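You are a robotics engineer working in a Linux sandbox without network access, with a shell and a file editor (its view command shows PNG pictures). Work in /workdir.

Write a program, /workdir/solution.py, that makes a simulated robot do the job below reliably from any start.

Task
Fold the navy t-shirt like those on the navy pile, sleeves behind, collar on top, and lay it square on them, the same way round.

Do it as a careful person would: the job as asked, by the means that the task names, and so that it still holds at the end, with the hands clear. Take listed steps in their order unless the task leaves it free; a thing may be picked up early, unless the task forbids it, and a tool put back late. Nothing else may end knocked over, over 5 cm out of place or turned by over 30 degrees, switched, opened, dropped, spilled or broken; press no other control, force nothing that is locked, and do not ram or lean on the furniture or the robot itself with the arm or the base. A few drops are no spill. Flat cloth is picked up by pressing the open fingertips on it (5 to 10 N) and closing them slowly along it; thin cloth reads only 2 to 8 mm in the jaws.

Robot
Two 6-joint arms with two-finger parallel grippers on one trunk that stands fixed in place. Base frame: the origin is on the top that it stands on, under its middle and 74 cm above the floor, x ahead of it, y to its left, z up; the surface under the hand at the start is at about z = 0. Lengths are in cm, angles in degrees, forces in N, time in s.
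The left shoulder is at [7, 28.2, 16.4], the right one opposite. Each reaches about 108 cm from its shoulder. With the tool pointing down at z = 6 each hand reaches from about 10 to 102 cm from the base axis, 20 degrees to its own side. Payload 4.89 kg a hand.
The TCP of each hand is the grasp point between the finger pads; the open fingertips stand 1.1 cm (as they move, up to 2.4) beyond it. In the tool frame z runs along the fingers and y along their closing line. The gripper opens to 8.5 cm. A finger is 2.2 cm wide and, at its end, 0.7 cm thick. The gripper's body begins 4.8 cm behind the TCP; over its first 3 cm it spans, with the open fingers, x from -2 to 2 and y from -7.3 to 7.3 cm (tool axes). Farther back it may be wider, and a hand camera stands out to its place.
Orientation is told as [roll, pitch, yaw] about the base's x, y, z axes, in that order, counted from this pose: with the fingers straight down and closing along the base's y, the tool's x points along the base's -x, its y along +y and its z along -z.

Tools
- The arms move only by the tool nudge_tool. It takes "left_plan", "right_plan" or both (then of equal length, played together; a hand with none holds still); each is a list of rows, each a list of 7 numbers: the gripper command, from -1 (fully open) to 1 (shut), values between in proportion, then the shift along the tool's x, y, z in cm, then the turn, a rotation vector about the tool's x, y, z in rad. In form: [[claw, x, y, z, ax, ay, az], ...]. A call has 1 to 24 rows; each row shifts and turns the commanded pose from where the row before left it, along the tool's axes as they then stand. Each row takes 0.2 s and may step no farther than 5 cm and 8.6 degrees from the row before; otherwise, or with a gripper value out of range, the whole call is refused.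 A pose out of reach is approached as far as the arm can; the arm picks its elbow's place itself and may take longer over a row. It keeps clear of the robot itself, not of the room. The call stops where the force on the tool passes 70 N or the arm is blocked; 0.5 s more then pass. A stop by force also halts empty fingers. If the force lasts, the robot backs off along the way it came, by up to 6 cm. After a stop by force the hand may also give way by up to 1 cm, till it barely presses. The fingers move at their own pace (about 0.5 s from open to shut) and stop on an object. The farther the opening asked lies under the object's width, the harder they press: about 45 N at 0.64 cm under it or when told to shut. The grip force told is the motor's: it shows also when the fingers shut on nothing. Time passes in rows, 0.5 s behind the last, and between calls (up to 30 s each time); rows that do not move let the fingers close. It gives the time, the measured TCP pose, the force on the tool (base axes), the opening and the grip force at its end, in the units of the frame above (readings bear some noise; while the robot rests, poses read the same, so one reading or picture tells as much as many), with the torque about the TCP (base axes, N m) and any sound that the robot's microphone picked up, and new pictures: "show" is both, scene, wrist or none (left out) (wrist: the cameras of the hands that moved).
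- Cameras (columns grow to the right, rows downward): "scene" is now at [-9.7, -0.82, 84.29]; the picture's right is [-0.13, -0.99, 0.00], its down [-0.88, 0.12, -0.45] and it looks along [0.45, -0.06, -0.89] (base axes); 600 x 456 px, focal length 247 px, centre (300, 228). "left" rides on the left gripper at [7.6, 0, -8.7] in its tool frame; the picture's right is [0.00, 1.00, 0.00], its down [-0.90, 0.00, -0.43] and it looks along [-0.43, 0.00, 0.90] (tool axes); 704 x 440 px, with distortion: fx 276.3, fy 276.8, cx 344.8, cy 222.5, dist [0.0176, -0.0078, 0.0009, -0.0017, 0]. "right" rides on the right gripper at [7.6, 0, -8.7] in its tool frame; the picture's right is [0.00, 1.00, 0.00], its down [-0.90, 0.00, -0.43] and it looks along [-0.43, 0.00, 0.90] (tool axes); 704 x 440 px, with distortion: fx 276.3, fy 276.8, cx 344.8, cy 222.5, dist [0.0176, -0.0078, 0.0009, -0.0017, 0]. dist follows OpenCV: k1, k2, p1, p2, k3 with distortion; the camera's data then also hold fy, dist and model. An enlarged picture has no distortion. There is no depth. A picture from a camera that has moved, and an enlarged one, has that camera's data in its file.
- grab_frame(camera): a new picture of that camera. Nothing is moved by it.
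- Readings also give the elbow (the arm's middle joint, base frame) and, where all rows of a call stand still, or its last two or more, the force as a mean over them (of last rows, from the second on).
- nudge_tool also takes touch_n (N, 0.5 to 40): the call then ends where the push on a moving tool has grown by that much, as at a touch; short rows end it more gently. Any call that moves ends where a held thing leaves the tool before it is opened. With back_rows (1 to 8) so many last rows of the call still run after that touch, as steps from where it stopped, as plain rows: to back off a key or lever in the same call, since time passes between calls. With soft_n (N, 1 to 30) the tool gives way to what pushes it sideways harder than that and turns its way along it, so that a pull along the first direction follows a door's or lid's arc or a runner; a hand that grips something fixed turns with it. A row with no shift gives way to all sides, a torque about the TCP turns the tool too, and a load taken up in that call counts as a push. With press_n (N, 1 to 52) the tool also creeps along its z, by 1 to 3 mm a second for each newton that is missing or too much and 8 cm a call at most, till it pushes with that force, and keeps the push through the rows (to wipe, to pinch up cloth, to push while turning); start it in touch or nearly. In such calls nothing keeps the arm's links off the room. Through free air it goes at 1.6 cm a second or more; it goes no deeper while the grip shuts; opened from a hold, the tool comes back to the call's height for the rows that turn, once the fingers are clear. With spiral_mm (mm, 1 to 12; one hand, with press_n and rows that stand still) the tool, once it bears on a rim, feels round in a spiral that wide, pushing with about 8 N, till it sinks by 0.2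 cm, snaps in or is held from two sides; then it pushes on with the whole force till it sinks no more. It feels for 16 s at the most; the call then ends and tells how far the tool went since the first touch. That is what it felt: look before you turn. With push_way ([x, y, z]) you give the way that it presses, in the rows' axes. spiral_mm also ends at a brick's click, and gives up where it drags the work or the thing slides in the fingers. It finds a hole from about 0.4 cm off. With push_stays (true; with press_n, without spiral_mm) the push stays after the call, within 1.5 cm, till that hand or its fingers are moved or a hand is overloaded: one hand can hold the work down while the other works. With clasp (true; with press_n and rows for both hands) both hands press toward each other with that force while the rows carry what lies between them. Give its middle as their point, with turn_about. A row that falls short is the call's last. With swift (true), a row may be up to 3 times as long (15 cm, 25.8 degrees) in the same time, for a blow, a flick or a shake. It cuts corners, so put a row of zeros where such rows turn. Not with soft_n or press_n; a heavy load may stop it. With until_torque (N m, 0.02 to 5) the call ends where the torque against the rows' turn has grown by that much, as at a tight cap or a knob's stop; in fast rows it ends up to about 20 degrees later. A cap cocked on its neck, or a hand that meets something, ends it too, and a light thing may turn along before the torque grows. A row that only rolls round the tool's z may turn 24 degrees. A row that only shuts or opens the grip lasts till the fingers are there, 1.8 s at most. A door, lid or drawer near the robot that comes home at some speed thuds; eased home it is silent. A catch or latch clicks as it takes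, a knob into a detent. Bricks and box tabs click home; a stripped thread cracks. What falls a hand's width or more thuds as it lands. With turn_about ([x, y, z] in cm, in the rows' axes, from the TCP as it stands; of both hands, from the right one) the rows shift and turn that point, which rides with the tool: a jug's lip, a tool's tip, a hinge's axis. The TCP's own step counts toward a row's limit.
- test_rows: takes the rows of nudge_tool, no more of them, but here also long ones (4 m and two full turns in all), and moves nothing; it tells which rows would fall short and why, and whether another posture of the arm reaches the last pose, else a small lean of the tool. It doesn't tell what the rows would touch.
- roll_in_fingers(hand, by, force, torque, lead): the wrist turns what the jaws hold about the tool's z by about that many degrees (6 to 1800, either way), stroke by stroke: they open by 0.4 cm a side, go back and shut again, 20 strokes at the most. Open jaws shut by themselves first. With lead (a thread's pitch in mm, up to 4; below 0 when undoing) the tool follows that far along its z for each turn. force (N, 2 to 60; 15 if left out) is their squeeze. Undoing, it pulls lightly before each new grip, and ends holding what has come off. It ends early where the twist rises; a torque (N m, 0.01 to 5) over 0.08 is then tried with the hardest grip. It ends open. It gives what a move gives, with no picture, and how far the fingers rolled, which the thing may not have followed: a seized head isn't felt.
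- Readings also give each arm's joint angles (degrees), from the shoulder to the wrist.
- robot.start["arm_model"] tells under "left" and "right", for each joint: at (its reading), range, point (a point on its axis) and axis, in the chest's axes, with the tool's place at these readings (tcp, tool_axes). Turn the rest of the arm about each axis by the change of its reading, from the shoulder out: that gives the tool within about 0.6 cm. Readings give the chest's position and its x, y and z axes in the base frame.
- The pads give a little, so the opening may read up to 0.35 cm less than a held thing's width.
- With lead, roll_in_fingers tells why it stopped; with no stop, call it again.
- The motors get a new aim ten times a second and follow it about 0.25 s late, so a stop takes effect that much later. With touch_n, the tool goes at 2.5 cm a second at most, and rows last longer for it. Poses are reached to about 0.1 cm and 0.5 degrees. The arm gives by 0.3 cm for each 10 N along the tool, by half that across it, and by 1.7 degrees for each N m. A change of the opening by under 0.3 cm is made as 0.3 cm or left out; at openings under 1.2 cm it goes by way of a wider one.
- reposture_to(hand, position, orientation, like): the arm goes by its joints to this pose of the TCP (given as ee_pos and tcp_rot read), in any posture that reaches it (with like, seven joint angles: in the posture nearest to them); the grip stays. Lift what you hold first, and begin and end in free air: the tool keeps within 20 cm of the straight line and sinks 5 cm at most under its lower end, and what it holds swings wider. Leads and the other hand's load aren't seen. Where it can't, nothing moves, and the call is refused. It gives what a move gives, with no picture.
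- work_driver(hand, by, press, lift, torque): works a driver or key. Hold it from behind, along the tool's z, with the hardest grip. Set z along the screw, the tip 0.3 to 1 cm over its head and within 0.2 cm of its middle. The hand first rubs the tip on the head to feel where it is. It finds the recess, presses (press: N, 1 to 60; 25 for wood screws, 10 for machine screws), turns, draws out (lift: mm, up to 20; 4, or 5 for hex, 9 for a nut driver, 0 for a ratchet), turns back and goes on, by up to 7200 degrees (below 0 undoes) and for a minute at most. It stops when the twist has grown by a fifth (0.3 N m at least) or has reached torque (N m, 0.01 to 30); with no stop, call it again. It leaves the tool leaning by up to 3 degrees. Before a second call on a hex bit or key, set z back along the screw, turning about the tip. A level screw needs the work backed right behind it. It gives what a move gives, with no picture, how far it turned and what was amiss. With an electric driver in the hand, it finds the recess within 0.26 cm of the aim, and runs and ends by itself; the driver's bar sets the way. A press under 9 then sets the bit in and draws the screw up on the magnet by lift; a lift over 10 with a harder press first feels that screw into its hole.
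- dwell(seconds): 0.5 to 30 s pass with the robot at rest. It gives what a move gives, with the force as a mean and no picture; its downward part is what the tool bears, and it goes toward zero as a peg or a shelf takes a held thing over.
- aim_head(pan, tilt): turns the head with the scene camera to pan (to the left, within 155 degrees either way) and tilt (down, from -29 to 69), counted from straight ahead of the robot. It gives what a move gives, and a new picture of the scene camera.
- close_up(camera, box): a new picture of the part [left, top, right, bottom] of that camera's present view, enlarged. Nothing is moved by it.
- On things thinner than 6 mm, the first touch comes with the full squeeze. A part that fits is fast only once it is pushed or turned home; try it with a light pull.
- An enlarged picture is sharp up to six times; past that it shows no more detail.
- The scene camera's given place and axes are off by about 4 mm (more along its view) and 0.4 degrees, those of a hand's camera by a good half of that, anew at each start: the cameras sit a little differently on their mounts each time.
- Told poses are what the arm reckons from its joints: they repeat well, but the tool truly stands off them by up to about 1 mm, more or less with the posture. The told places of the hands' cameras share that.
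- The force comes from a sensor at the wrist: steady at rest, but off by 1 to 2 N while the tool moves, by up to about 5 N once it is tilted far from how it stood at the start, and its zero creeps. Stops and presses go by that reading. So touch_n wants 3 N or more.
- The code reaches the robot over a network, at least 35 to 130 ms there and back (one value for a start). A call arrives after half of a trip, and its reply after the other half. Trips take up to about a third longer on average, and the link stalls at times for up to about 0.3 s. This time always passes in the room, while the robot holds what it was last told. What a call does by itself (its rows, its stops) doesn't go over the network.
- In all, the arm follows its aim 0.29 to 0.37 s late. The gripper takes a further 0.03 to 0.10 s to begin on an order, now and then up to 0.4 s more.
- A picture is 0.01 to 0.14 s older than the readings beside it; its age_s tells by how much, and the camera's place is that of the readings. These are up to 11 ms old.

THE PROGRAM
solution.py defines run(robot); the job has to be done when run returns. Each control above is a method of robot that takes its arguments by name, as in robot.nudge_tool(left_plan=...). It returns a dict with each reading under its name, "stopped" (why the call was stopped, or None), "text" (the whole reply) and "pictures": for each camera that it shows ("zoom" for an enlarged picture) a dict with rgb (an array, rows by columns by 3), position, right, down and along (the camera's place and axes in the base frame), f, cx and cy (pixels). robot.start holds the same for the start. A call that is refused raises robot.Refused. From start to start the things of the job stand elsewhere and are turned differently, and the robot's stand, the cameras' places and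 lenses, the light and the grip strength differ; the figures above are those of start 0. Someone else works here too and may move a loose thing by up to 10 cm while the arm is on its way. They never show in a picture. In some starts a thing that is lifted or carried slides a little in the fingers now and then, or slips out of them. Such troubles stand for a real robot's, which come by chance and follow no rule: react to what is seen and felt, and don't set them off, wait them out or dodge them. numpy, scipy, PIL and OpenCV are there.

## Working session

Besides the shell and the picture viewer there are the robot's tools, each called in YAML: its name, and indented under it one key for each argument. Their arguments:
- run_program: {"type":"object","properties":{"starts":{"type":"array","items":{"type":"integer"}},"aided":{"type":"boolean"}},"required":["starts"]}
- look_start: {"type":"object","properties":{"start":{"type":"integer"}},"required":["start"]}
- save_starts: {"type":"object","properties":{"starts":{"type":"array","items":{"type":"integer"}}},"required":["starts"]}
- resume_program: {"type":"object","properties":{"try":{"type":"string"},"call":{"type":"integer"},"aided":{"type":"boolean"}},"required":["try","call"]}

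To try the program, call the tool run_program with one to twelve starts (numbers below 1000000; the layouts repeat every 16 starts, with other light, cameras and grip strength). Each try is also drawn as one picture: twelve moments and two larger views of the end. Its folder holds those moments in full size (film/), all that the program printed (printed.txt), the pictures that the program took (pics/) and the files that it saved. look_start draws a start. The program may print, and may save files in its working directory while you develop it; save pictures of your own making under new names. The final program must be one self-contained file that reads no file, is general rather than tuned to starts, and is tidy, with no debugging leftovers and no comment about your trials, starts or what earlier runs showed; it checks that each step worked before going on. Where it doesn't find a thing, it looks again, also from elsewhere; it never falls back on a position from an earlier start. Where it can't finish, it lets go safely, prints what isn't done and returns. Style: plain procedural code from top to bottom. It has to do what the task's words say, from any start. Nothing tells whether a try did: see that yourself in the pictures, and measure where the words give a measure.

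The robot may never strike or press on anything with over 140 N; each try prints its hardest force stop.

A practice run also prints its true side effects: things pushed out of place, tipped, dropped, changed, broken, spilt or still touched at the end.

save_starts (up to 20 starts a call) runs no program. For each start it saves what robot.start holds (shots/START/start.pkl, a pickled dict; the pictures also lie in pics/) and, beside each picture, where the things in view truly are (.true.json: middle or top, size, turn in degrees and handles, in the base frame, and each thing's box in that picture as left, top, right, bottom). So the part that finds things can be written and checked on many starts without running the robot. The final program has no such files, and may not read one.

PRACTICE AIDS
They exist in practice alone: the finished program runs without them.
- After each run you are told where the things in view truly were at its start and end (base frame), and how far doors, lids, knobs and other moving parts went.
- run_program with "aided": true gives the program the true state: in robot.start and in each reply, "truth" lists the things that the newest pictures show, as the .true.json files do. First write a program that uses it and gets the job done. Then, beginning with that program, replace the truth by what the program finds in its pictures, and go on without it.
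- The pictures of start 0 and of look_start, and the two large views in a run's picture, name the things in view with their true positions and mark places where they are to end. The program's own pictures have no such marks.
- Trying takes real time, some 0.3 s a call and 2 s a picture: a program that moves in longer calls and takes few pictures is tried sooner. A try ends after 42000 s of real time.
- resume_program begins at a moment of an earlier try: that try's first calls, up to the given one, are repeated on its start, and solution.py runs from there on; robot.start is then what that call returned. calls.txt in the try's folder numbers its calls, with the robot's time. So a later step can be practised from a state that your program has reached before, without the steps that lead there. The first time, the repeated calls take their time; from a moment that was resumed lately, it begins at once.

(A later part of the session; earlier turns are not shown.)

```bash
cd /workdir; cat -n work/src.py | sed -n 480,960p
```

```text
   480	    lift(grips, opening)
   481	
   482	
   483	def arc(grip, rows):
   484	    """Poses that carry a pinched edge over from the grip's pin to its end."""
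   485	    pin, end = grip["pin"], grip["end"]
   486	    height = 0.35 * np.linalg.norm((end - pin)[:2])
   487	    path = []
   488	    for part in np.arange(rows + 1) / rows:
   489	        run = 0.15 * (1 - np.cos(np.pi * part)) + 0.7 * part
   490	        rise = height * np.sin(np.pi * part) * (1 - 0.25 * part)
   491	        path.append(tip_pose(pin + (end - pin) * [run, run, part] + rise * UP, grip["frame"], 0))
   492	    return path
   493	
   494	
   495	def release_poses(grip):
   496	    """Poses that open the fingers forward at the grip's end, tip the pinched edge over and rise from it."""
   497	    wide = grip["edge"]["opening"]
   498	    stops = [(0, 0, 0)] + [((gap - 1.4) / 2, 0, gap) for gap in np.linspace(1.4, wide, int(wide / 1.3) + 1)]
   499	    stops += [(wide / 2 + run, rise, wide) for run, rise in ((-0.35, 0.1), *grip["edge"]["push"])]
   500	    return [tip_pose(grip["end"] + run * grip["inward"] + rise * UP, grip["frame"], gap) for run, rise, gap in stops]
   501	
   502	
   503	def stroke_pose(grip, opening, rise=0):
   504	    """The pose with the rear fingertip just behind the grip's end and the front one a little higher."""
   505	    pin = grip["end"] + grip["edge"]["hold"] * grip["inward"] - 0.2 * UP
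   506	    return straddle({"pin": pin, "inward": -grip["inward"], "frame": grip["frame"], "step": -grip["edge"].get("gauge", 0.45)}, opening, rise)
   507	
   508	
   509	def ending_poses(grip):
   510	    """The poses that stand for the release and the stroke when the arms' reach is tested."""
   511	    return release_poses(grip)[-2:] + [stroke_pose(grip, gap, -0.5) for gap in (1.4, grip["edge"]["stroke"])]
   512	
   513	
   514	def stroke(grips):
   515	    """Unroll an edge: one fingertip holds the cloth down while the other skims forward."""
   516	    wide = max(grip["edge"]["stroke"] for grip in grips.values())
   517	    if move({hand: [stroke_pose(grip, 1.4, rise) for rise in (3, 0)] for hand, grip in grips.items()}):
   518	        gaps = [1.4, 1.4, *np.arange(1.4, wide, 0.44), wide, wide]
   519	        paths = {hand: [stroke_pose(grip, gap) for gap in gaps] for hand, grip in grips.items()}
   520	        nudge({hand: rows_for(path[0], path[1:]) for hand, path in paths.items()}, press_n=max(g["edge"].get("force", 7) for g in grips.values()))
   521	        log("spread", brief(), loads(grips))  #L
   522	    lift(grips, wide)
   523	
   524	
   525	def smooth_out(grips):
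   526	    """Let go of an edge and stroke it flat."""
   527	    if grips[list(grips)[0]]["edge"] is COLLAR: peek("laid")  #L
   528	    move({hand: release_poses(grip) for hand, grip in grips.items()})
   529	    if grips[list(grips)[0]]["edge"] is COLLAR: peek("freed")  #L
   530	    stroke(grips)
   531	
   532	
   533	def approach(grip, opening):
   534	    """Poses that bring the open fingers over a grip."""
   535	    return [(grip["via"], grip["frame"], opening), straddle(grip, opening, 4)]
   536	
   537	
   538	def first_in_reach(choices, opening, rows):
   539	    """The first choice of grips with which the arms can lay an edge over, or None."""
   540	    for grips in choices:
   541	        if feasible({hand: approach(grip, opening) + [straddle(grip, opening, -0.3)] + arc(grip, rows)[::2]
   542	                     + ending_poses(grip) for hand, grip in grips.items()}):
   543	            log("try", round(np.degrees(np.arccos(min(-g["frame"][2, 2] for g in grips.values())))), 0, list(grips)[0])  #L
   544	            return grips
   545	    return None
   546	
   547	
   548	def fold_over(grips, line, pile, opening, rows):
   549	    """Pinch an edge and lay it over. If the cloth has moved, is missed or slips early, it is left as it lay."""
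   550	    hovering = move({hand: approach(grip, opening) for hand, grip in grips.items()}, show="wrist")
   551	    if not (hovering and still_there(grips, line, pile)):
   552	        lift(grips, opening)
   553	        return
   554	    grips = {hand: grip for hand, grip in grips.items() if grip.get("needed", True)}
   555	    if not pinch(grips, opening, 6, ANY_CLOTH):
   556	        unpinch(grips, opening)
   557	        return
   558	    over = {hand: arc(grip, rows) for hand, grip in grips.items()}
   559	    if not move({hand: path[1:] for hand, path in over.items()}, step=5):
   560	        # Cloth that slips from a hand falls back early on and forward later; the other hand goes the same way.
   561	        at = progress(over)
   562	        move({hand: path[at::-1] if at < rows / 2 else path[at:] for hand, path in over.items()}, step=5)
   563	        if at < rows / 2:
   564	            unpinch(grips, opening)
   565	            return
   566	    log("over", brief())  #L
   567	    smooth_out(grips)
   568	
   569	
   570	def slide(spots, heading, shift):
   571	    """Press open fingertips on two spots of the shirt and slide it along the table."""
   572	    if move({hand: [(spot + rise * UP, upright(heading - 90 * HANDS[hand]), 6) for rise in (12, 2.4)]
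   573	             for hand, spot in spots.items()}):
   574	        count = 1 + min(int(np.linalg.norm(shift) / 1.2), 20)
   575	        nudge({hand: [row(6)] * 3 + [row(6, pose(hand)[1].T @ shift / count)] * count for hand in spots}, press_n=6)
   576	    log("slide", brief())  #L
   577	    lift(spots, 6)
   578	
   579	
   580	def pull(line, heading, shift):
   581	    """Slide the shirt by the top of its back."""
   582	    along, across = unit(heading), unit(heading + 90)
   583	    upper = line[line @ along > np.max(line @ along) - 7]
   584	    middle, half = centroid(upper) - 3.5 * along, max(np.ptp(upper @ across) / 4, 7)
   585	    slide({hand: middle + side * half * across for hand, side in HANDS.items()}, heading, shift)
   586	
   587	
   588	def pull_to_middle(line, heading):
   589	    """Slide the shirt to where both hands reach its hem better."""
   590	    pull(line, heading, (16.5 - line[:, 0].min()) * unit(0) - np.clip(centroid(line)[1], -2.5, 2.5) * unit(90))
   591	
   592	
   593	def let_go():
   594	    """Set down what the hands hold, open them and raise them."""
   595	    holding = [hand for hand in HANDS if ANY_CLOTH < jaws(hand) < 1.3]
   596	    if holding:
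   597	        move({hand: [(np.r_[pose(hand)[0][:2], 4], pose(hand)[1], 0)] for hand in holding}, touch_n=4)
   598	    move({hand: [(pose(hand)[0] + rise * UP, pose(hand)[1], 4.5) for rise in (0.2, 0.4, 0.6)] for hand in HANDS})
   599	    lift(HANDS, 4.5)
   600	
   601	
   602	# ------------------------------------------------- step 1: find the things
   603	
   604	def find_things():
   605	    """The rough place of the spread shirt, and the measured pile; the hands look where the scene camera fails."""
   606	    for hand in (None, "right", "left"):
   607	        if hand is None:
   608	            picture = state["reading"]["pictures"]["scene"]
   609	        else:
   610	            picture = picture_from(hand, {hand: view_pose(np.array([38.0, 30.0 * HANDS[hand], 0.0]), 52)})
   611	        found = navy_things(picture, 1.0)
   612	        if not found or area(found[0]) < 800:
   613	            continue
   614	        for line in found[1:3]:
   615	            pile = measure_pile(centroid(line), view_pose(centroid(found[0]), 50))
   616	            if pile is not None and pile["print"] > 5:
   617	                return centroid(found[0]), pile
   618	    raise Unfinished("the navy t-shirt and its pile were not both found")
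   619	
   620	
   621	def bring_in_reach(spot):
   622	    """Slide the spread shirt away from the trunk if its hem is too near; gives its outline and heading."""
   623	    for attempt in range(TRIES + 1):
   624	        line = look(spot, 50, 0, 0.2)
   625	        spot, heading = centroid(line), mirror_axis(line)
   626	        log("shirt", spot.round(1), heading, round(area(line)))  #L
   627	        if abs(heading) > 45:
   628	            raise Unfinished("the t-shirt does not lie with its hem toward the robot")
   629	        if line[:, 0].min() > 13.5:
   630	            return line, heading
   631	        if attempt < TRIES:
   632	            pull(line, heading, (15 - line[:, 0].min()) * unit(0))
   633	    raise Unfinished("the t-shirt could not be brought into reach")
   634	
   635	
   636	# ----------------------------------------------- step 2: fold the sides in
   637	
   638	def side_grips(line, heading, side, flaps):
   639	    """Ways to take the hem's corner and the cuff and to lay them over by their flaps, the most upright first."""
   640	    along, inward = unit(heading), -side * unit(heading + 90)
   641	    hem, cuff = side_corners(line, heading, side)
   642	    log("side", side, hem.round(1), cuff.round(1), np.round(flaps, 1))  #L
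   643	
   644	    def grip(corner, flap, height, lean, via):
   645	        pin = corner + SIDE_PIN * inward
   646	        return {"pin": pin + 0.3 * UP, "inward": inward, "frame": about(unit(heading + 90), lean) @ upright(heading),
   647	                "step": 0, "via": via + 17 * UP, "end": pin + 2 * (max(flap, 6) - SIDE_PIN) * inward + height * UP,
   648	                "edge": SIDE, "needed": flap >= SLACK}
   649	
   650	    near, far = list(HANDS)[::side]
   651	    choices = []
   652	    for hem_lean, cuff_lean in ((0, 0), (12, 0), (22, 0), (30, 0), (33, 0), (36, 0), (33, 12), (38, 20)):
   653	        at_hem = grip(hem + (1.0 if hem_lean else 1.3) * along, flaps[0], 1.0, hem_lean, hem + 14 * along - 2 * inward)
   654	        at_cuff = grip(cuff - (1.0 if cuff_lean else 0.3) * along, flaps[1], 1.0 if side > 0 else 1.3, cuff_lean,
   655	                       cuff + 4 * along)
   656	        choices.append({near: at_hem, far: dict(at_cuff, via=at_cuff["via"] + 31 * inward)})
   657	        if side < 0:
   658	            choices.append({far: at_hem, near: at_cuff})
   659	    return choices
   660	
   661	
   662	def fold_side(line, heading, side, goal, pile):
   663	    """Fold one side in with its sleeve till the shirt's spans are those of the goal; gives its outline."""
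   664	    along, outward = unit(heading), side * unit(heading + 90)
   665	    for _ in range(TRIES + 1):
   666	        flaps = spans(line, heading) - goal
   667	        gap = min(gap_to(pile, corner) for corner in side_corners(line, heading, side))
   668	        log("flaps", np.round(flaps, 1)); log("gap", round(gap, 1))  #L
   669	        crowded = gap < 4.2
   670	        if crowded:
   671	            corner = extreme(line, -outward - along) + 4 * outward
   672	            slide({"left": corner + 9 * along, "right": corner + 36 * along}, heading, (gap - 5.7) * outward)
   673	        else:
   674	            grips = first_in_reach(side_grips(line, heading, side, flaps), SIDE_PIN + 1, 11)
   675	            if grips:
   676	                fold_over(grips, line, pile, SIDE_PIN + 1, 11)
   677	            else:
   678	                pull_to_middle(line, heading)
   679	        line = look(centroid(line), 50, 0, 0.2) if side > 0 or crowded else look(centroid(line), 42, -90, 0.4)
   680	        if max(spans(line, heading) - goal) < SLACK:
   681	            log("flaps", np.round(spans(line, heading) - goal, 1))  #L
   682	            return line
   683	    raise Unfinished("a side of the t-shirt could not be folded in")
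   684	
   685	
   686	# ------------------------------------------------- step 3: fold the hem up
   687	
   688	def hem_grips(line, heading):
   689	    """Ways to take the hem's corners and to lay them a little short of the shoulders, the most upright first."""
   690	    seen = rectangle(line[(line - centroid(line)) @ unit(heading) > 0], heading)[1]
   691	    heading = seen if abs(seen - heading) > 6 else heading
   692	    along, across = unit(heading), unit(heading + 90)
   693	    top = line[line @ along > np.max(line @ along) - 9]
   694	    neck = np.max(top @ along) * along + (np.max(top @ across) + np.min(top @ across)) / 2 * across
   695	    end = neck - (HEM_SHORT + HEM_PIN) * along + 1.6 * UP
   696	    corners = {hand: extreme(line, side * across - along) for hand, side in HANDS.items()}
   697	    half = np.linalg.norm(corners["left"] - corners["right"]) / 2 - HEM_INSET
   698	    log("hem", neck.round(1), round(seen, 1), round(np.ptp(top @ across), 1), round(2 * (half + HEM_INSET), 1), round(np.ptp(line @ along), 1))  #L
   699	
   700	    def grip(corner, side, lean):
   701	        pin = corner - side * HEM_INSET * across + HEM_PIN * along
   702	        frame = about(along, side * lean if side * neck[1] > 0 else 0) @ upright(heading - 90 * side)
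   703	        return {"pin": pin + 0.4 * UP, "inward": along, "frame": frame, "step": 0,
   704	                "via": pin + 10 * along + 4 * side * across + 15 * UP, "end": end + side * half * across, "edge": HEM}
   705	
   706	    return [{hand: grip(corners[hand], side, lean) for hand, side in HANDS.items()} for lean in (0, 8, 16)]
   707	
   708	
   709	def fold_hem(line, heading, pile):
   710	    """Fold the lower half of the strip up over the sleeves; gives the outline of the packet."""
   711	    for _ in range(TRIES):
   712	        grips = first_in_reach(hem_grips(line, heading), HEM_PIN + 1, 15)
   713	        if grips:
   714	            fold_over(grips, line, pile, HEM_PIN + 1, 15)
   715	        else:
   716	            pull_to_middle(line, heading)
   717	        line = look(centroid(line) + 11 * unit(heading), 32, -90, 0.5)
   718	        _, _, length, width = rectangle(line, heading)
   719	        if same_size(pile, length, width):
   720	            return line
   721	        if length < 1.6 * pile["length"]:
   722	            break
   723	        line = look(centroid(line), 42, -90, 0.4)
   724	    raise Unfinished("the t-shirt is not folded to the size of those on the pile")
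   725	
   726	
   727	# ------------------------------------------- step 4: turn the packet round
   728	
   729	def turn_round(line):
   730	    """Turn the packet on the table under the open fingertips till its collar faces the robot; gives its outline."""
   731	    for attempt in range(TRIES + 1):
   732	        shirt = folded_shape(line)
   733	        angle = (90 - shirt["heading"]) % 360 - 270
   734	        if abs(angle) < 10:
   735	            return line
   736	        if attempt < TRIES:
   737	            if angle < -60:
   738	                roll("left", 180, 23)
   739	            if move({"left": [(shirt["middle"] + rise * UP, pose("left")[1], OPEN) for rise in (7, 2.6)]}):
   740	                roll("left", angle + np.copysign(4, angle), 16, wait=3, press_n=10)
   741	            log("spin", brief())  #L
   742	            lift(["left"], OPEN)
   743	            line = look(shirt["middle"], 30, -90, 0.5)
   744	    raise Unfinished("the folded t-shirt could not be turned round")
   745	
   746	
   747	# ---------------------------------------------- step 5: lay it on the pile
   748	
   749	def laying_poses(shirt, pile, hand, lean):
   750	    """Poses that bring the hanging shirt to the pile's near edge and lay it down toward the collar, and its grip."""
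   751	    heading, hang = pile["heading"] - TWIST, shirt["hang"]
   752	    onward, across = unit(heading), unit(heading + 90)
   753	    start = (pile["middle"] - (shirt["length"] / 2 + BACK) * onward  #L
   754	             + (shirt["shoulders"][hand] - 0.7 * shirt["centre"]) * across + pile["height"] * UP)  #L
   755	    #Fstart = (pile["middle"] - (shirt["length"] / 2 - 0.4) * onward
   756	    #F         + (shirt["shoulders"][hand] - 0.7 * shirt["centre"]) * across + pile["height"] * UP)
   757	    # The hands lean away from the trunk while they are near it: (run, rise, pitch, roll) of the fingertips.
   758	    stops = [(9, hang + 3.5, 21, 27), (-1.2, hang + 2.5, 35, 27), (-0.7, hang, 35, 27),
   759	             (0.45 * hang - 1.5, 0.62 * hang, 35, 27), (hang - 3, 5.5, 17, (27 + lean) / 2), (hang, 2.3, 0, lean)]
   760	    path = []
   761	    for run, rise, pitch, tilt in stops:
   762	        drift = DRIFT[0] + (DRIFT[1] - DRIFT[0]) * run / hang  #L
   763	        #Fdrift = 0.9 - 1.3 * run / hang     # the shirt hangs a little to the right of leaning hands
   764	        frame = about(across, pitch) @ about(onward, -tilt) @ upright(heading - 90 * HANDS[hand])
   765	        path.append(tip_pose(start + run * onward + drift * across + rise * UP, frame, 0))
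   766	    return path, {"inward": onward, "frame": frame, "end": start + hang * onward + 2.3 * UP, "edge": COLLAR}
   767	
   768	
   769	def plan_laying(shirt, pile, lead):
   770	    """The paths and grips of the most upright way to lay the shirt on the pile, after these leading poses."""
   771	    for lean in (0, 15, 27, 36):
   772	        paths, grips = {}, {}
   773	        for hand in HANDS:
   774	            paths[hand], grips[hand] = laying_poses(shirt, pile, hand, lean)
   775	        if feasible({hand: lead[hand] + paths[hand] + ending_poses(grips[hand]) for hand in HANDS}):
   776	            log("end pose", lean)  #L
   777	            return paths, grips
   778	    raise Unfinished("the pile is out of the arms' reach")
   779	
   780	
   781	def pick_up(line, pile):
   782	    """Take the packet by shoulders and hem together and let it hang; gives its shape as it lay."""
   783	    depth, margin = PACKET_PIN, SHOULDER_PIN
   784	    for _ in range(TRIES + 1):
   785	        shirt = packet_shape(line)
   786	        inward, across = -unit(shirt["heading"]), -unit(shirt["heading"] + 90)
   787	        opening, shirt["hang"] = min(depth - margin, OPEN - 0.5), shirt["length"] - depth
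   788	        stops = (0.7, 3), (4.5, 8.5), (12, shirt["hang"] - 3), (12, shirt["hang"] + pile["height"] + 3)
   789	        grips, hover, rising = {}, {}, {}
   790	        for hand, side in HANDS.items():
   791	            pin = (shirt["middle"] + (depth - shirt["collar"]) * inward + shirt["shoulders"][hand] * across
   792	                   + (0.3 + HEM_STEP) * UP)
   793	            frame = upright(shirt["heading"] + 90 * side)
   794	            grips[hand] = {"pin": pin, "inward": inward, "frame": frame, "step": HEM_STEP,
   795	                           "via": pin + 5 * side * across + 15 * UP}
   796	            hover[hand] = approach(grips[hand], opening)
   797	            rising[hand] = [straddle(grips[hand], 0)] + [tip_pose(pin + run * inward + rise * UP, frame, 0)
   798	                                                         for run, rise in stops]
   799	        plan_laying(shirt, pile, {hand: hover[hand] + rising[hand] for hand in HANDS})
   800	        if move(hover, show="wrist") and still_there(grips, line, pile):
   801	            if not pinch(grips, opening, 10, ALL_LAYERS):
   802	                depth += 0.7
   803	            elif not move({hand: rising[hand][1:3] for hand in HANDS}, step=3, show="wrist") or left_behind(grips):
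   804	                margin += 0.5 if margin < SHOULDER_PIN else -0.5
   805	            elif move({hand: rising[hand][3:] for hand in HANDS}, step=3):
   806	                log("hang", brief())  #L
   807	                return shirt
   808	            at = progress(rising)
   809	            move({hand: path[at::-1] for hand, path in rising.items()}, step=3)
   810	            unpinch(grips, opening)
   811	        lift(HANDS, opening)
   812	        line = look(shirt["middle"], 30, -90, 0.5)
   813	    raise Unfinished("the folded t-shirt could not be picked up with all its layers")
   814	
   815	
   816	def lay_down(shirt, pile):
   817	    """Lay the hanging shirt on the pile and let go of its shoulders; gives the grips there."""
   818	    paths, grips = plan_laying(shirt, pile, {hand: [] for hand in HANDS})
   819	    for part, step in ((slice(0, 2), 3), (slice(2, None), 2.5)):
   820	        legs = {hand: path[part] for hand, path in paths.items()}
   821	        if not move(legs, step=step, turn=7):
   822	            # What is still held goes the rest of the way, so that nothing falls.
   823	            if not any(jaws(hand) > ANY_CLOTH for hand in HANDS):
   824	                raise Unfinished("the folded t-shirt slipped from the hands on its way to the pile")
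   825	            at = progress(legs)
   826	            move({hand: path[at:] for hand, path in legs.items()}, step=step, turn=7)
   827	    log("laid", brief())  #L
   828	    nudge({hand: [row(0)] * 5 for hand in HANDS}, press_n=5)
   829	    log("touch", brief())  #L
   830	    for hand, grip in grips.items():
   831	        grip["end"][2] += pose(hand)[0][2] - tip_pose(grip["end"], grip["frame"], 0)[0][2] + COLLAR.get("ease", 1.0)
   832	    smooth_out(grips)
   833	    return grips
   834	
   835	
   836	def stack(line, pile):
   837	    """Bring the packet onto the pile, wherever that stands by now; gives the grips at its shoulders."""
   838	    pile_line, _ = see_pile(pile["middle"], pile["height"] - 1)
   839	    if pile_line is None:
   840	        raise Unfinished("the navy pile was lost from sight")
   841	    pile.update(folded_shape(pile_line))
   842	    before = pile_in_scene(pile)
   843	    shirt = pick_up(line, pile)
   844	    after = pile_in_scene(pile)
   845	    if before and after:
   846	        shift, hidden = after[0] - before[0], np.abs(np.subtract(after[2:], before[2:])).sum()
   847	        if np.linalg.norm(shift) > 1.5 + hidden:
   848	            pile.update(middle=pile["middle"] + shift, heading=pile["heading"] + after[1] - before[1])
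   849	    return lay_down(shirt, pile)
   850	
   851	
   852	# -------------------------------------------------- step 6: check the pile
   853	
   854	def check_pile(pile, grips):
   855	    """See that the shirt lies square on the pile, print up; a collar that is folded back is stroked flat."""
   856	    for attempt in range(TRIES):
   857	        now = measure_pile(pile["middle"], (pile["middle"] + [14, 34, 26], upright(-90), OPEN))
   858	        truth("end")  #L
   859	        if now is None or now["height"] < pile["height"] + 0.5 or now["print"] < 0.3 * pile["print"]:
   860	            raise Unfinished("the t-shirt does not lie chest up on the pile")
   861	        if not collar_folded_back(now["pictures"], now["height"], pile):
   862	            break
   863	        if attempt == TRIES - 1:
   864	            raise Unfinished("the t-shirt's collar does not lie flat")
   865	        for hand in ("right", "left"):
   866	            move({hand: [stroke_pose(grips[hand], 1.4, 12)]})
   867	        stroke(grips)
   868	    if now["emblem"] @ pile["emblem"] < 0:
   869	        raise Unfinished("the t-shirt does not lie the same way round as the pile")
   870	    beyond = max(gap_to(pile, point) for point in now["outline"])
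   871	    shift = np.linalg.norm(now["middle"] + now["emblem"] - pile["middle"] - pile["emblem"])
   872	    log("final", round(beyond, 1), round(shift, 1))  #L
   873	    if beyond > 2.5 or shift > 3.5:
   874	        raise Unfinished("the t-shirt does not lie square on the pile")
   875	
   876	
   877	def run(robot):
   878	    state["robot"], state["reading"] = robot, robot.start
   879	    try:
   880	        spot, pile = find_things()
   881	        line, heading = bring_in_reach(spot)
   882	        line = fold_side(line, heading, 1, (spans(line, heading) + pile["width"]) / 2 + [0.3, 0.9], pile)
   883	        line = fold_side(line, heading, -1, pile["width"] + np.array([0.2, 0.7]), pile)
   884	        truth("strip")  #L
   885	        line = fold_hem(line, heading, pile)
   886	        truth("packet")  #L
   887	        line = turn_round(line)
   888	        truth("spun")  #L
   889	        grips = stack(line, pile)
   890	        check_pile(pile, grips)
   891	        extra(pile)  #L
   892	    except (Unfinished, robot.Refused) as problem:
   893	        let_go()
   894	        print("Not done:", problem)
```

run_program:
  starts: [5,6,8,16,2,12,1,3,10,13,14,29]
  aided: true

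```text
start 5: the program ran to its end; ended at 127 s after 66 calls; force stops 0; side effects: none; picture: runs/027_start5/film.png
truly, at the start (base frame, cm): navy t-shirt middle [38.1, -8.0, 0.2], its own corners (two of the hem, then the upper outer ends) [[15.0, -24.7, 0.2], [15.0, 8.6, 0.2], [49.6, 17.2, 0.3], [49.6, -33.2, 0.3]], the middle of its top edge [58.4, -8.0, 0.2], 100% lying open; mailing bags pack middle [62.5, 35.0, 1.8], turned -90.0 degrees; tissue paper pack middle [62.5, -51.0, 1.8], turned -90.0 degrees; folded navy t-shirt middle [29.7, -48.2, 5.2], turned -105.0 degrees; folded navy t-shirt middle [29.4, -48.6, 3.1], turned -103.0 degrees; folded navy t-shirt middle [29.9, -49.1, 1.0], turned -106.0 degrees; folded red t-shirt middle [36.5, 30.8, 3.1], turned -89.0 degrees; folded red t-shirt middle [36.9, 30.1, 1.0], turned -91.0 degrees
truly, at the end (base frame, cm): navy t-shirt middle [29.0, -48.4, 7.4], its own corners (two of the hem, then the upper outer ends) [[39.2, -47.7, 7.2], [37.9, -53.5, 7.9], [31.0, -44.5, 8.4], [30.7, -53.8, 7.2]], the middle of its top edge [38.0, -50.9, 6.8], 27% lying open; folded navy t-shirt middle [29.7, -48.2, 5.2], turned -105.0 degrees; folded navy t-shirt middle [29.4, -48.6, 3.1], turned -103.0 degrees; folded navy t-shirt middle [29.9, -49.1, 1.0], turned -106.0 degrees; tissue paper pack middle [62.5, -51.0, 1.8], turned -90.0 degrees; microfibre lens cloth middle [28.1, -91.2, 16.1], its own corners [[18.3, -82.8, 16.2], [19.6, -100.5, 16.1], [37.3, -99.3, 16.2], [36.0, -81.7, 16.1]], 100% lying open

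start 6: the program ran to its end; ended at 123 s after 66 calls; force stops 0; side effects: none; picture: runs/027_start6/film.png
truly, at the start (base frame, cm): navy t-shirt middle [38.1, 12.0, 0.2], its own corners (two of the hem, then the upper outer ends) [[15.0, -4.7, 0.2], [15.0, 28.6, 0.2], [49.6, 37.2, 0.3], [49.6, -13.2, 0.3]], the middle of its top edge [58.4, 12.0, 0.2], 100% lying open; mailing bags pack middle [62.5, 55.0, 1.8], turned -90.0 degrees; folded red t-shirt middle [36.5, 50.8, 3.1], turned -89.0 degrees; folded red t-shirt middle [36.9, 50.1, 1.0], turned -91.0 degrees; folded navy t-shirt middle [35.1, -27.0, 5.2], turned -95.0 degrees; tissue paper pack middle [62.5, -31.0, 1.8], turned -90.0 degrees; folded navy t-shirt middle [34.9, -27.3, 3.1], turned -94.0 degrees
truly, at the end (base frame, cm): navy t-shirt middle [34.9, -27.1, 7.4], its own corners (two of the hem, then the upper outer ends) [[45.2, -24.5, 7.3], [44.0, -31.6, 7.7], [35.7, -23.1, 7.6], [37.5, -32.3, 7.1]], the middle of its top edge [45.3, -28.4, 7.0], 26% lying open; folded navy t-shirt middle [35.1, -27.0, 5.2], turned -95.0 degrees; folded navy t-shirt middle [34.9, -27.3, 3.1], turned -94.0 degrees; folded navy t-shirt middle [35.4, -28.1, 1.0], turned -97.0 degrees; tissue paper pack middle [62.5, -31.0, 1.8], turned -90.0 degrees

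start 8: the program ran to its end; ended at 123 s after 67 calls; force stops 0; side effects: none; picture: runs/027_start8/film.png
truly, at the start (base frame, cm): navy t-shirt middle [38.1, 12.0, 0.2], its own corners (two of the hem, then the upper outer ends) [[15.0, -4.7, 0.2], [15.0, 28.6, 0.2], [49.6, 37.2, 0.3], [49.6, -13.2, 0.3]], the middle of its top edge [58.4, 12.0, 0.2], 100% lying open; mailing bags pack middle [62.5, 55.0, 1.8], turned -90.0 degrees; folded red t-shirt middle [36.5, 50.8, 3.1], turned -89.0 degrees; tissue paper pack middle [62.5, -31.0, 1.8], turned -90.0 degrees; folded red t-shirt middle [36.9, 50.1, 1.0], turned -91.0 degrees; folded navy t-shirt middle [23.5, -22.7, 5.2], turned -104.0 degrees; folded navy t-shirt middle [23.3, -23.3, 3.1], turned -103.0 degrees
truly, at the end (base frame, cm): navy t-shirt middle [22.5, -22.2, 7.5], its own corners (two of the hem, then the upper outer ends) [[32.4, -20.1, 7.4], [29.2, -33.1, 8.0], [25.4, -18.5, 8.0], [25.0, -26.7, 6.8]], the middle of its top edge [32.8, -25.4, 7.1], 27% lying open; folded navy t-shirt middle [23.5, -22.8, 5.2], turned -104.0 degrees; folded navy t-shirt middle [23.3, -23.3, 3.1], turned -103.0 degrees; folded navy t-shirt middle [23.7, -23.8, 1.0], turned -105.0 degrees; tissue paper pack middle [62.5, -31.0, 1.8], turned -90.0 degrees

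start 16: the program ran to its end; ended at 127 s after 61 calls; force stops 0; side effects: none; picture: runs/027_start16/film.png
truly, at the start (base frame, cm): navy t-shirt middle [38.1, 2.0, 0.2], its own corners (two of the hem, then the upper outer ends) [[15.0, -14.7, 0.2], [15.0, 18.6, 0.2], [49.6, 27.2, 0.3], [49.6, -23.2, 0.3]], the middle of its top edge [58.4, 2.0, 0.2], 100% lying open; mailing bags pack middle [62.5, 45.0, 1.8], turned -90.0 degrees; tissue paper pack middle [62.5, -41.0, 1.8], turned -90.0 degrees; folded red t-shirt middle [36.5, 40.8, 3.1], turned -89.0 degrees; folded navy t-shirt middle [32.2, -34.9, 5.2], turned -105.0 degrees; folded red t-shirt middle [36.9, 40.1, 1.0], turned -91.0 degrees; folded navy t-shirt middle [32.0, -35.4, 3.1], turned -103.0 degrees
truly, at the end (base frame, cm): navy t-shirt middle [30.5, -34.2, 7.5], its own corners (two of the hem, then the upper outer ends) [[40.8, -32.7, 7.2], [37.7, -39.5, 7.1], [32.4, -30.8, 8.1], [32.9, -38.1, 6.8]], the middle of its top edge [40.8, -37.8, 6.4], 27% lying open; folded navy t-shirt middle [32.3, -34.9, 5.2], turned -104.0 degrees; folded navy t-shirt middle [32.0, -35.4, 3.1], turned -103.0 degrees; folded navy t-shirt middle [32.4, -35.9, 1.0], turned -106.0 degrees; tissue paper pack middle [62.5, -41.0, 1.8], turned -90.0 degrees

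start 2: the program ran to its end; ended at 128 s after 62 calls; force stops 0; side effects: none; picture: runs/027_start2/film.png
truly, at the start (base frame, cm): navy t-shirt middle [38.1, 2.0, 0.2], its own corners (two of the hem, then the upper outer ends) [[15.0, -14.7, 0.2], [15.0, 18.6, 0.2], [49.6, 27.2, 0.3], [49.6, -23.2, 0.3]], the middle of its top edge [58.4, 2.0, 0.2], 100% lying open; mailing bags pack middle [62.5, 45.0, 1.8], turned -90.0 degrees; folded red t-shirt middle [36.5, 40.8, 3.1], turned -89.0 degrees; folded red t-shirt middle [36.9, 40.1, 1.0], turned -91.0 degrees; tissue paper pack middle [62.5, -41.0, 1.8], turned -90.0 degrees; folded navy t-shirt middle [34.6, -39.6, 5.2], turned -102.0 degrees; folded navy t-shirt middle [34.4, -40.2, 3.1], turned -101.0 degrees; folded navy t-shirt middle [34.8, -40.7, 1.0], turned -103.0 degrees
truly, at the end (base frame, cm): navy t-shirt middle [35.1, -39.1, 7.3], its own corners (two of the hem, then the upper outer ends) [[45.7, -37.6, 7.2], [42.8, -45.1, 7.6], [37.0, -35.2, 7.7], [36.1, -43.6, 6.7]], the middle of its top edge [45.5, -42.7, 6.4], 28% lying open; folded navy t-shirt middle [34.6, -39.6, 5.2], turned -102.0 degrees; folded navy t-shirt middle [34.4, -40.2, 3.1], turned -101.0 degrees; folded navy t-shirt middle [34.8, -40.7, 1.0], turned -103.0 degrees; tissue paper pack middle [62.5, -41.0, 1.8], turned -90.0 degrees; lens cleaner bottle middle [61.8, -77.0, 21.4], turned -70.0 degrees

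start 12: the program ran to its end; ended at 143 s after 67 calls; force stops 0; side effects: none; picture: runs/027_start12/film.png
truly, at the start (base frame, cm): navy t-shirt middle [33.1, 7.0, 0.2], its own corners (two of the hem, then the upper outer ends) [[10.0, -9.7, 0.2], [10.0, 23.6, 0.2], [44.6, 32.2, 0.3], [44.6, -18.2, 0.3]], the middle of its top edge [53.4, 7.0, 0.2], 100% lying open; folded red t-shirt middle [31.5, 45.8, 3.1], turned -89.0 degrees; mailing bags pack middle [57.5, 50.0, 1.8], turned -90.0 degrees; folded red t-shirt middle [31.9, 45.1, 1.0], turned -91.0 degrees; tissue paper pack middle [57.5, -36.0, 1.8], turned -90.0 degrees; folded navy t-shirt middle [31.4, -33.4, 5.2], turned -91.0 degrees; folded navy t-shirt middle [31.4, -33.4, 3.1], turned -90.0 degrees; folded navy t-shirt middle [31.8, -34.1, 1.0], turned -92.0 degrees
truly, at the end (base frame, cm): navy t-shirt middle [31.1, -33.3, 7.5], its own corners (two of the hem, then the upper outer ends) [[40.3, -29.9, 7.2], [40.2, -37.3, 7.2], [32.5, -29.2, 7.8], [34.2, -38.5, 7.2]], the middle of its top edge [42.2, -33.4, 6.5], 27% lying open; folded navy t-shirt middle [31.4, -33.4, 5.2], turned -91.0 degrees; folded navy t-shirt middle [31.4, -33.4, 3.1], turned -90.0 degrees; folded navy t-shirt middle [31.8, -34.1, 1.0], turned -92.0 degrees; tissue paper pack middle [57.5, -36.0, 1.8], turned -90.0 degrees; lens cleaner pump middle [56.8, -72.0, 28.0], slid to -0.0 (shut 0.0, open 0.6); lens cleaner bottle middle [56.8, -72.0, 21.4], turned -70.0 degrees
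truly, parts that move: lens cleaner pump slides from 0 (shut) to 6 (open) mm: -0 at the start, -0 to -0 on the way, -0 at the end

start 1: the program ran to its end; ended at 130 s after 66 calls; force stops 0; side effects: none; picture: runs/027_start1/film.png
truly, at the start (base frame, cm): navy t-shirt middle [38.1, 12.0, 0.2], its own corners (two of the hem, then the upper outer ends) [[15.0, -4.7, 0.2], [15.0, 28.6, 0.2], [49.6, 37.2, 0.3], [49.6, -13.2, 0.3]], the middle of its top edge [58.4, 12.0, 0.2], 100% lying open; mailing bags pack middle [62.5, 55.0, 1.8], turned -90.0 degrees; folded red t-shirt middle [36.5, 50.8, 3.1], turned -89.0 degrees; folded red t-shirt middle [36.9, 50.1, 1.0], turned -91.0 degrees; tissue paper pack middle [62.5, -31.0, 1.8], turned -90.0 degrees; folded navy t-shirt middle [36.5, -28.4, 5.2], turned -96.0 degrees; folded navy t-shirt middle [36.3, -28.8, 3.1], turned -95.0 degrees; folded navy t-shirt middle [36.8, -29.6, 1.0], turned -98.0 degrees
truly, at the end (base frame, cm): navy t-shirt middle [36.0, -28.4, 7.4], its own corners (two of the hem, then the upper outer ends) [[45.7, -25.6, 7.2], [45.0, -33.5, 7.2], [37.7, -23.3, 7.6], [38.8, -33.3, 7.2]], the middle of its top edge [46.9, -30.0, 6.4], 28% lying open; folded navy t-shirt middle [36.5, -28.4, 5.2], turned -96.0 degrees; folded navy t-shirt middle [36.3, -28.8, 3.1], turned -95.0 degrees; folded navy t-shirt middle [36.8, -29.6, 1.0], turned -98.0 degrees; tissue paper pack middle [62.5, -31.0, 1.8], turned -90.0 degrees

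start 3: the program ran to its end; ended at 123 s after 67 calls; force stops 0; side effects: none; picture: runs/027_start3/film.png
truly, at the start (base frame, cm): navy t-shirt middle [38.1, 12.0, 0.2], its own corners (two of the hem, then the upper outer ends) [[15.0, -4.7, 0.2], [15.0, 28.6, 0.2], [49.6, 37.2, 0.3], [49.6, -13.2, 0.3]], the middle of its top edge [58.4, 12.0, 0.2], 100% lying open; mailing bags pack middle [62.5, 55.0, 1.8], turned -90.0 degrees; folded red t-shirt middle [36.5, 50.8, 3.1], turned -89.0 degrees; tissue paper pack middle [62.5, -31.0, 1.8], turned -90.0 degrees; folded red t-shirt middle [36.9, 50.1, 1.0], turned -91.0 degrees; folded navy t-shirt middle [26.6, -24.3, 5.2], turned -78.0 degrees; folded navy t-shirt middle [26.6, -23.9, 3.1], turned -77.0 degrees; folded navy t-shirt middle [27.3, -24.2, 1.0], turned -80.0 degrees
truly, at the end (base frame, cm): navy t-shirt middle [25.2, -25.2, 7.4], its own corners (two of the hem, then the upper outer ends) [[34.4, -19.3, 7.3], [34.4, -26.9, 7.4], [24.7, -20.8, 8.4], [28.5, -28.0, 7.1]], the middle of its top edge [36.0, -22.6, 6.6], 28% lying open; folded navy t-shirt middle [26.6, -24.3, 5.2], turned -78.0 degrees; folded navy t-shirt middle [26.6, -23.9, 3.1], turned -77.0 degrees; folded navy t-shirt middle [27.3, -24.2, 1.0], turned -80.0 degrees; tissue paper pack middle [62.5, -31.0, 1.8], turned -90.0 degrees

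start 10: the program ran to its end; ended at 125 s after 62 calls; force stops 0; side effects: none; picture: runs/027_start10/film.png
truly, at the start (base frame, cm): navy t-shirt middle [38.1, 2.0, 0.2], its own corners (two of the hem, then the upper outer ends) [[15.0, -14.7, 0.2], [15.0, 18.6, 0.2], [49.6, 27.2, 0.3], [49.6, -23.2, 0.3]], the middle of its top edge [58.4, 2.0, 0.2], 100% lying open; folded red t-shirt middle [36.5, 40.8, 3.1], turned -89.0 degrees; folded red t-shirt middle [36.9, 40.1, 1.0], turned -91.0 degrees; mailing bags pack middle [62.5, 45.0, 1.8], turned -90.0 degrees; tissue paper pack middle [62.5, -41.0, 1.8], turned -90.0 degrees; folded navy t-shirt middle [29.9, -35.4, 5.2], turned -69.0 degrees; folded navy t-shirt middle [29.8, -35.7, 3.1], turned -68.0 degrees; folded navy t-shirt middle [30.6, -35.8, 1.0], turned -70.0 degrees
truly, at the end (base frame, cm): navy t-shirt middle [30.1, -35.9, 7.3], its own corners (two of the hem, then the upper outer ends) [[37.9, -29.1, 7.2], [41.1, -37.0, 7.6], [28.9, -32.1, 8.3], [34.1, -39.4, 6.8]], the middle of its top edge [40.3, -31.6, 6.4], 28% lying open; folded navy t-shirt middle [29.9, -35.4, 5.2], turned -69.0 degrees; folded navy t-shirt middle [29.8, -35.7, 3.1], turned -68.0 degrees; folded navy t-shirt middle [30.6, -35.8, 1.0], turned -70.0 degrees; tissue paper pack middle [62.5, -41.0, 1.8], turned -90.0 degrees

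start 13: the program ran to its end; ended at 124 s after 62 calls; force stops 0; side effects: none; picture: runs/027_start13/film.png
truly, at the start (base frame, cm): navy t-shirt middle [38.1, 2.0, 0.2], its own corners (two of the hem, then the upper outer ends) [[15.0, -14.7, 0.2], [15.0, 18.6, 0.2], [49.6, 27.2, 0.3], [49.6, -23.2, 0.3]], the middle of its top edge [58.4, 2.0, 0.2], 100% lying open; tissue paper pack middle [62.5, -41.0, 1.8], turned -90.0 degrees; mailing bags pack middle [62.5, 45.0, 1.8], turned -90.0 degrees; folded navy t-shirt middle [32.7, -40.5, 5.2], turned -113.0 degrees; folded red t-shirt middle [36.5, 40.8, 3.1], turned -89.0 degrees; folded red t-shirt middle [36.9, 40.1, 1.0], turned -91.0 degrees; folded navy t-shirt middle [32.4, -40.3, 3.1], turned -112.0 degrees; folded navy t-shirt middle [32.7, -40.8, 1.0], turned -115.0 degrees
truly, at the end (base frame, cm): navy t-shirt middle [31.9, -40.6, 7.4], its own corners (two of the hem, then the upper outer ends) [[43.5, -39.3, 7.5], [39.4, -48.4, 7.5], [32.1, -37.2, 7.3], [32.9, -44.7, 6.8]], the middle of its top edge [42.3, -44.3, 6.7], 29% lying open; folded navy t-shirt middle [32.7, -40.5, 5.2], turned -113.0 degrees; folded navy t-shirt middle [32.4, -40.3, 3.1], turned -112.0 degrees; folded navy t-shirt middle [32.7, -40.8, 1.0], turned -115.0 degrees; tissue paper pack middle [62.5, -41.0, 1.8], turned -90.0 degrees; microfibre lens cloth middle [28.1, -81.2, 16.1], its own corners [[18.3, -72.8, 16.2], [19.6, -90.5, 16.1], [37.3, -89.3, 16.2], [36.0, -71.7, 16.1]], 100% lying open; lens cleaner bottle middle [61.8, -77.0, 21.4], turned -70.0 degrees

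start 14: the program ran to its end; ended at 127 s after 65 calls; force stops 0; side effects: none; picture: runs/027_start14/film.png
truly, at the start (base frame, cm): navy t-shirt middle [38.1, 12.0, 0.2], its own corners (two of the hem, then the upper outer ends) [[15.0, -4.7, 0.2], [15.0, 28.6, 0.2], [49.6, 37.2, 0.3], [49.6, -13.2, 0.3]], the middle of its top edge [58.4, 12.0, 0.2], 100% lying open; folded red t-shirt middle [36.5, 50.8, 3.1], turned -89.0 degrees; mailing bags pack middle [62.5, 55.0, 1.8], turned -90.0 degrees; folded red t-shirt middle [36.9, 50.1, 1.0], turned -91.0 degrees; tissue paper pack middle [62.5, -31.0, 1.8], turned -90.0 degrees; folded navy t-shirt middle [24.2, -20.6, 5.2], turned -109.0 degrees; folded navy t-shirt middle [23.9, -20.7, 3.1], turned -108.0 degrees
truly, at the end (base frame, cm): navy t-shirt middle [23.3, -20.0, 7.4], its own corners (two of the hem, then the upper outer ends) [[33.9, -18.7, 7.2], [30.9, -26.3, 7.7], [25.5, -16.4, 8.2], [24.5, -23.9, 6.7]], the middle of its top edge [33.8, -24.2, 6.4], 28% lying open; folded navy t-shirt middle [24.2, -20.6, 5.2], turned -109.0 degrees; folded navy t-shirt middle [23.9, -20.7, 3.1], turned -108.0 degrees; folded navy t-shirt middle [24.3, -21.2, 1.0], turned -110.0 degrees; tissue paper pack middle [62.5, -31.0, 1.8], turned -90.0 degrees; folded red t-shirt middle [36.5, 50.8, 3.1], turned -89.0 degrees; folded red t-shirt middle [36.9, 50.1, 1.0], turned -91.0 degrees

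start 29: the program ran to its end; ended at 126 s after 62 calls; force stops 0; side effects: none; picture: runs/027_start29/film.png
truly, at the start (base frame, cm): navy t-shirt middle [38.1, 2.0, 0.2], its own corners (two of the hem, then the upper outer ends) [[15.0, -14.7, 0.2], [15.0, 18.6, 0.2], [49.6, 27.2, 0.3], [49.6, -23.2, 0.3]], the middle of its top edge [58.4, 2.0, 0.2], 100% lying open; mailing bags pack middle [62.5, 45.0, 1.8], turned -90.0 degrees; tissue paper pack middle [62.5, -41.0, 1.8], turned -90.0 degrees; folded red t-shirt middle [36.5, 40.8, 3.1], turned -89.0 degrees; folded red t-shirt middle [36.9, 40.1, 1.0], turned -91.0 degrees; folded navy t-shirt middle [32.7, -40.5, 5.2], turned -113.0 degrees
truly, at the end (base frame, cm): navy t-shirt middle [31.3, -41.3, 7.6], its own corners (two of the hem, then the upper outer ends) [[42.0, -40.9, 7.5], [39.6, -45.8, 7.4], [33.0, -37.6, 8.0], [32.3, -46.3, 7.2]], the middle of its top edge [41.7, -44.0, 6.8], 26% lying open; folded navy t-shirt middle [32.7, -40.5, 5.2], turned -113.0 degrees; folded navy t-shirt middle [32.4, -40.3, 3.1], turned -112.0 degrees; folded navy t-shirt middle [32.7, -40.8, 1.0], turned -115.0 degrees; tissue paper pack middle [62.5, -41.0, 1.8], turned -90.0 degrees; microfibre lens cloth middle [28.1, -81.2, 16.1], its own corners [[18.3, -72.8, 16.2], [19.6, -90.5, 16.1], [37.3, -89.3, 16.2], [36.0, -71.7, 16.1]], 100% lying open
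```

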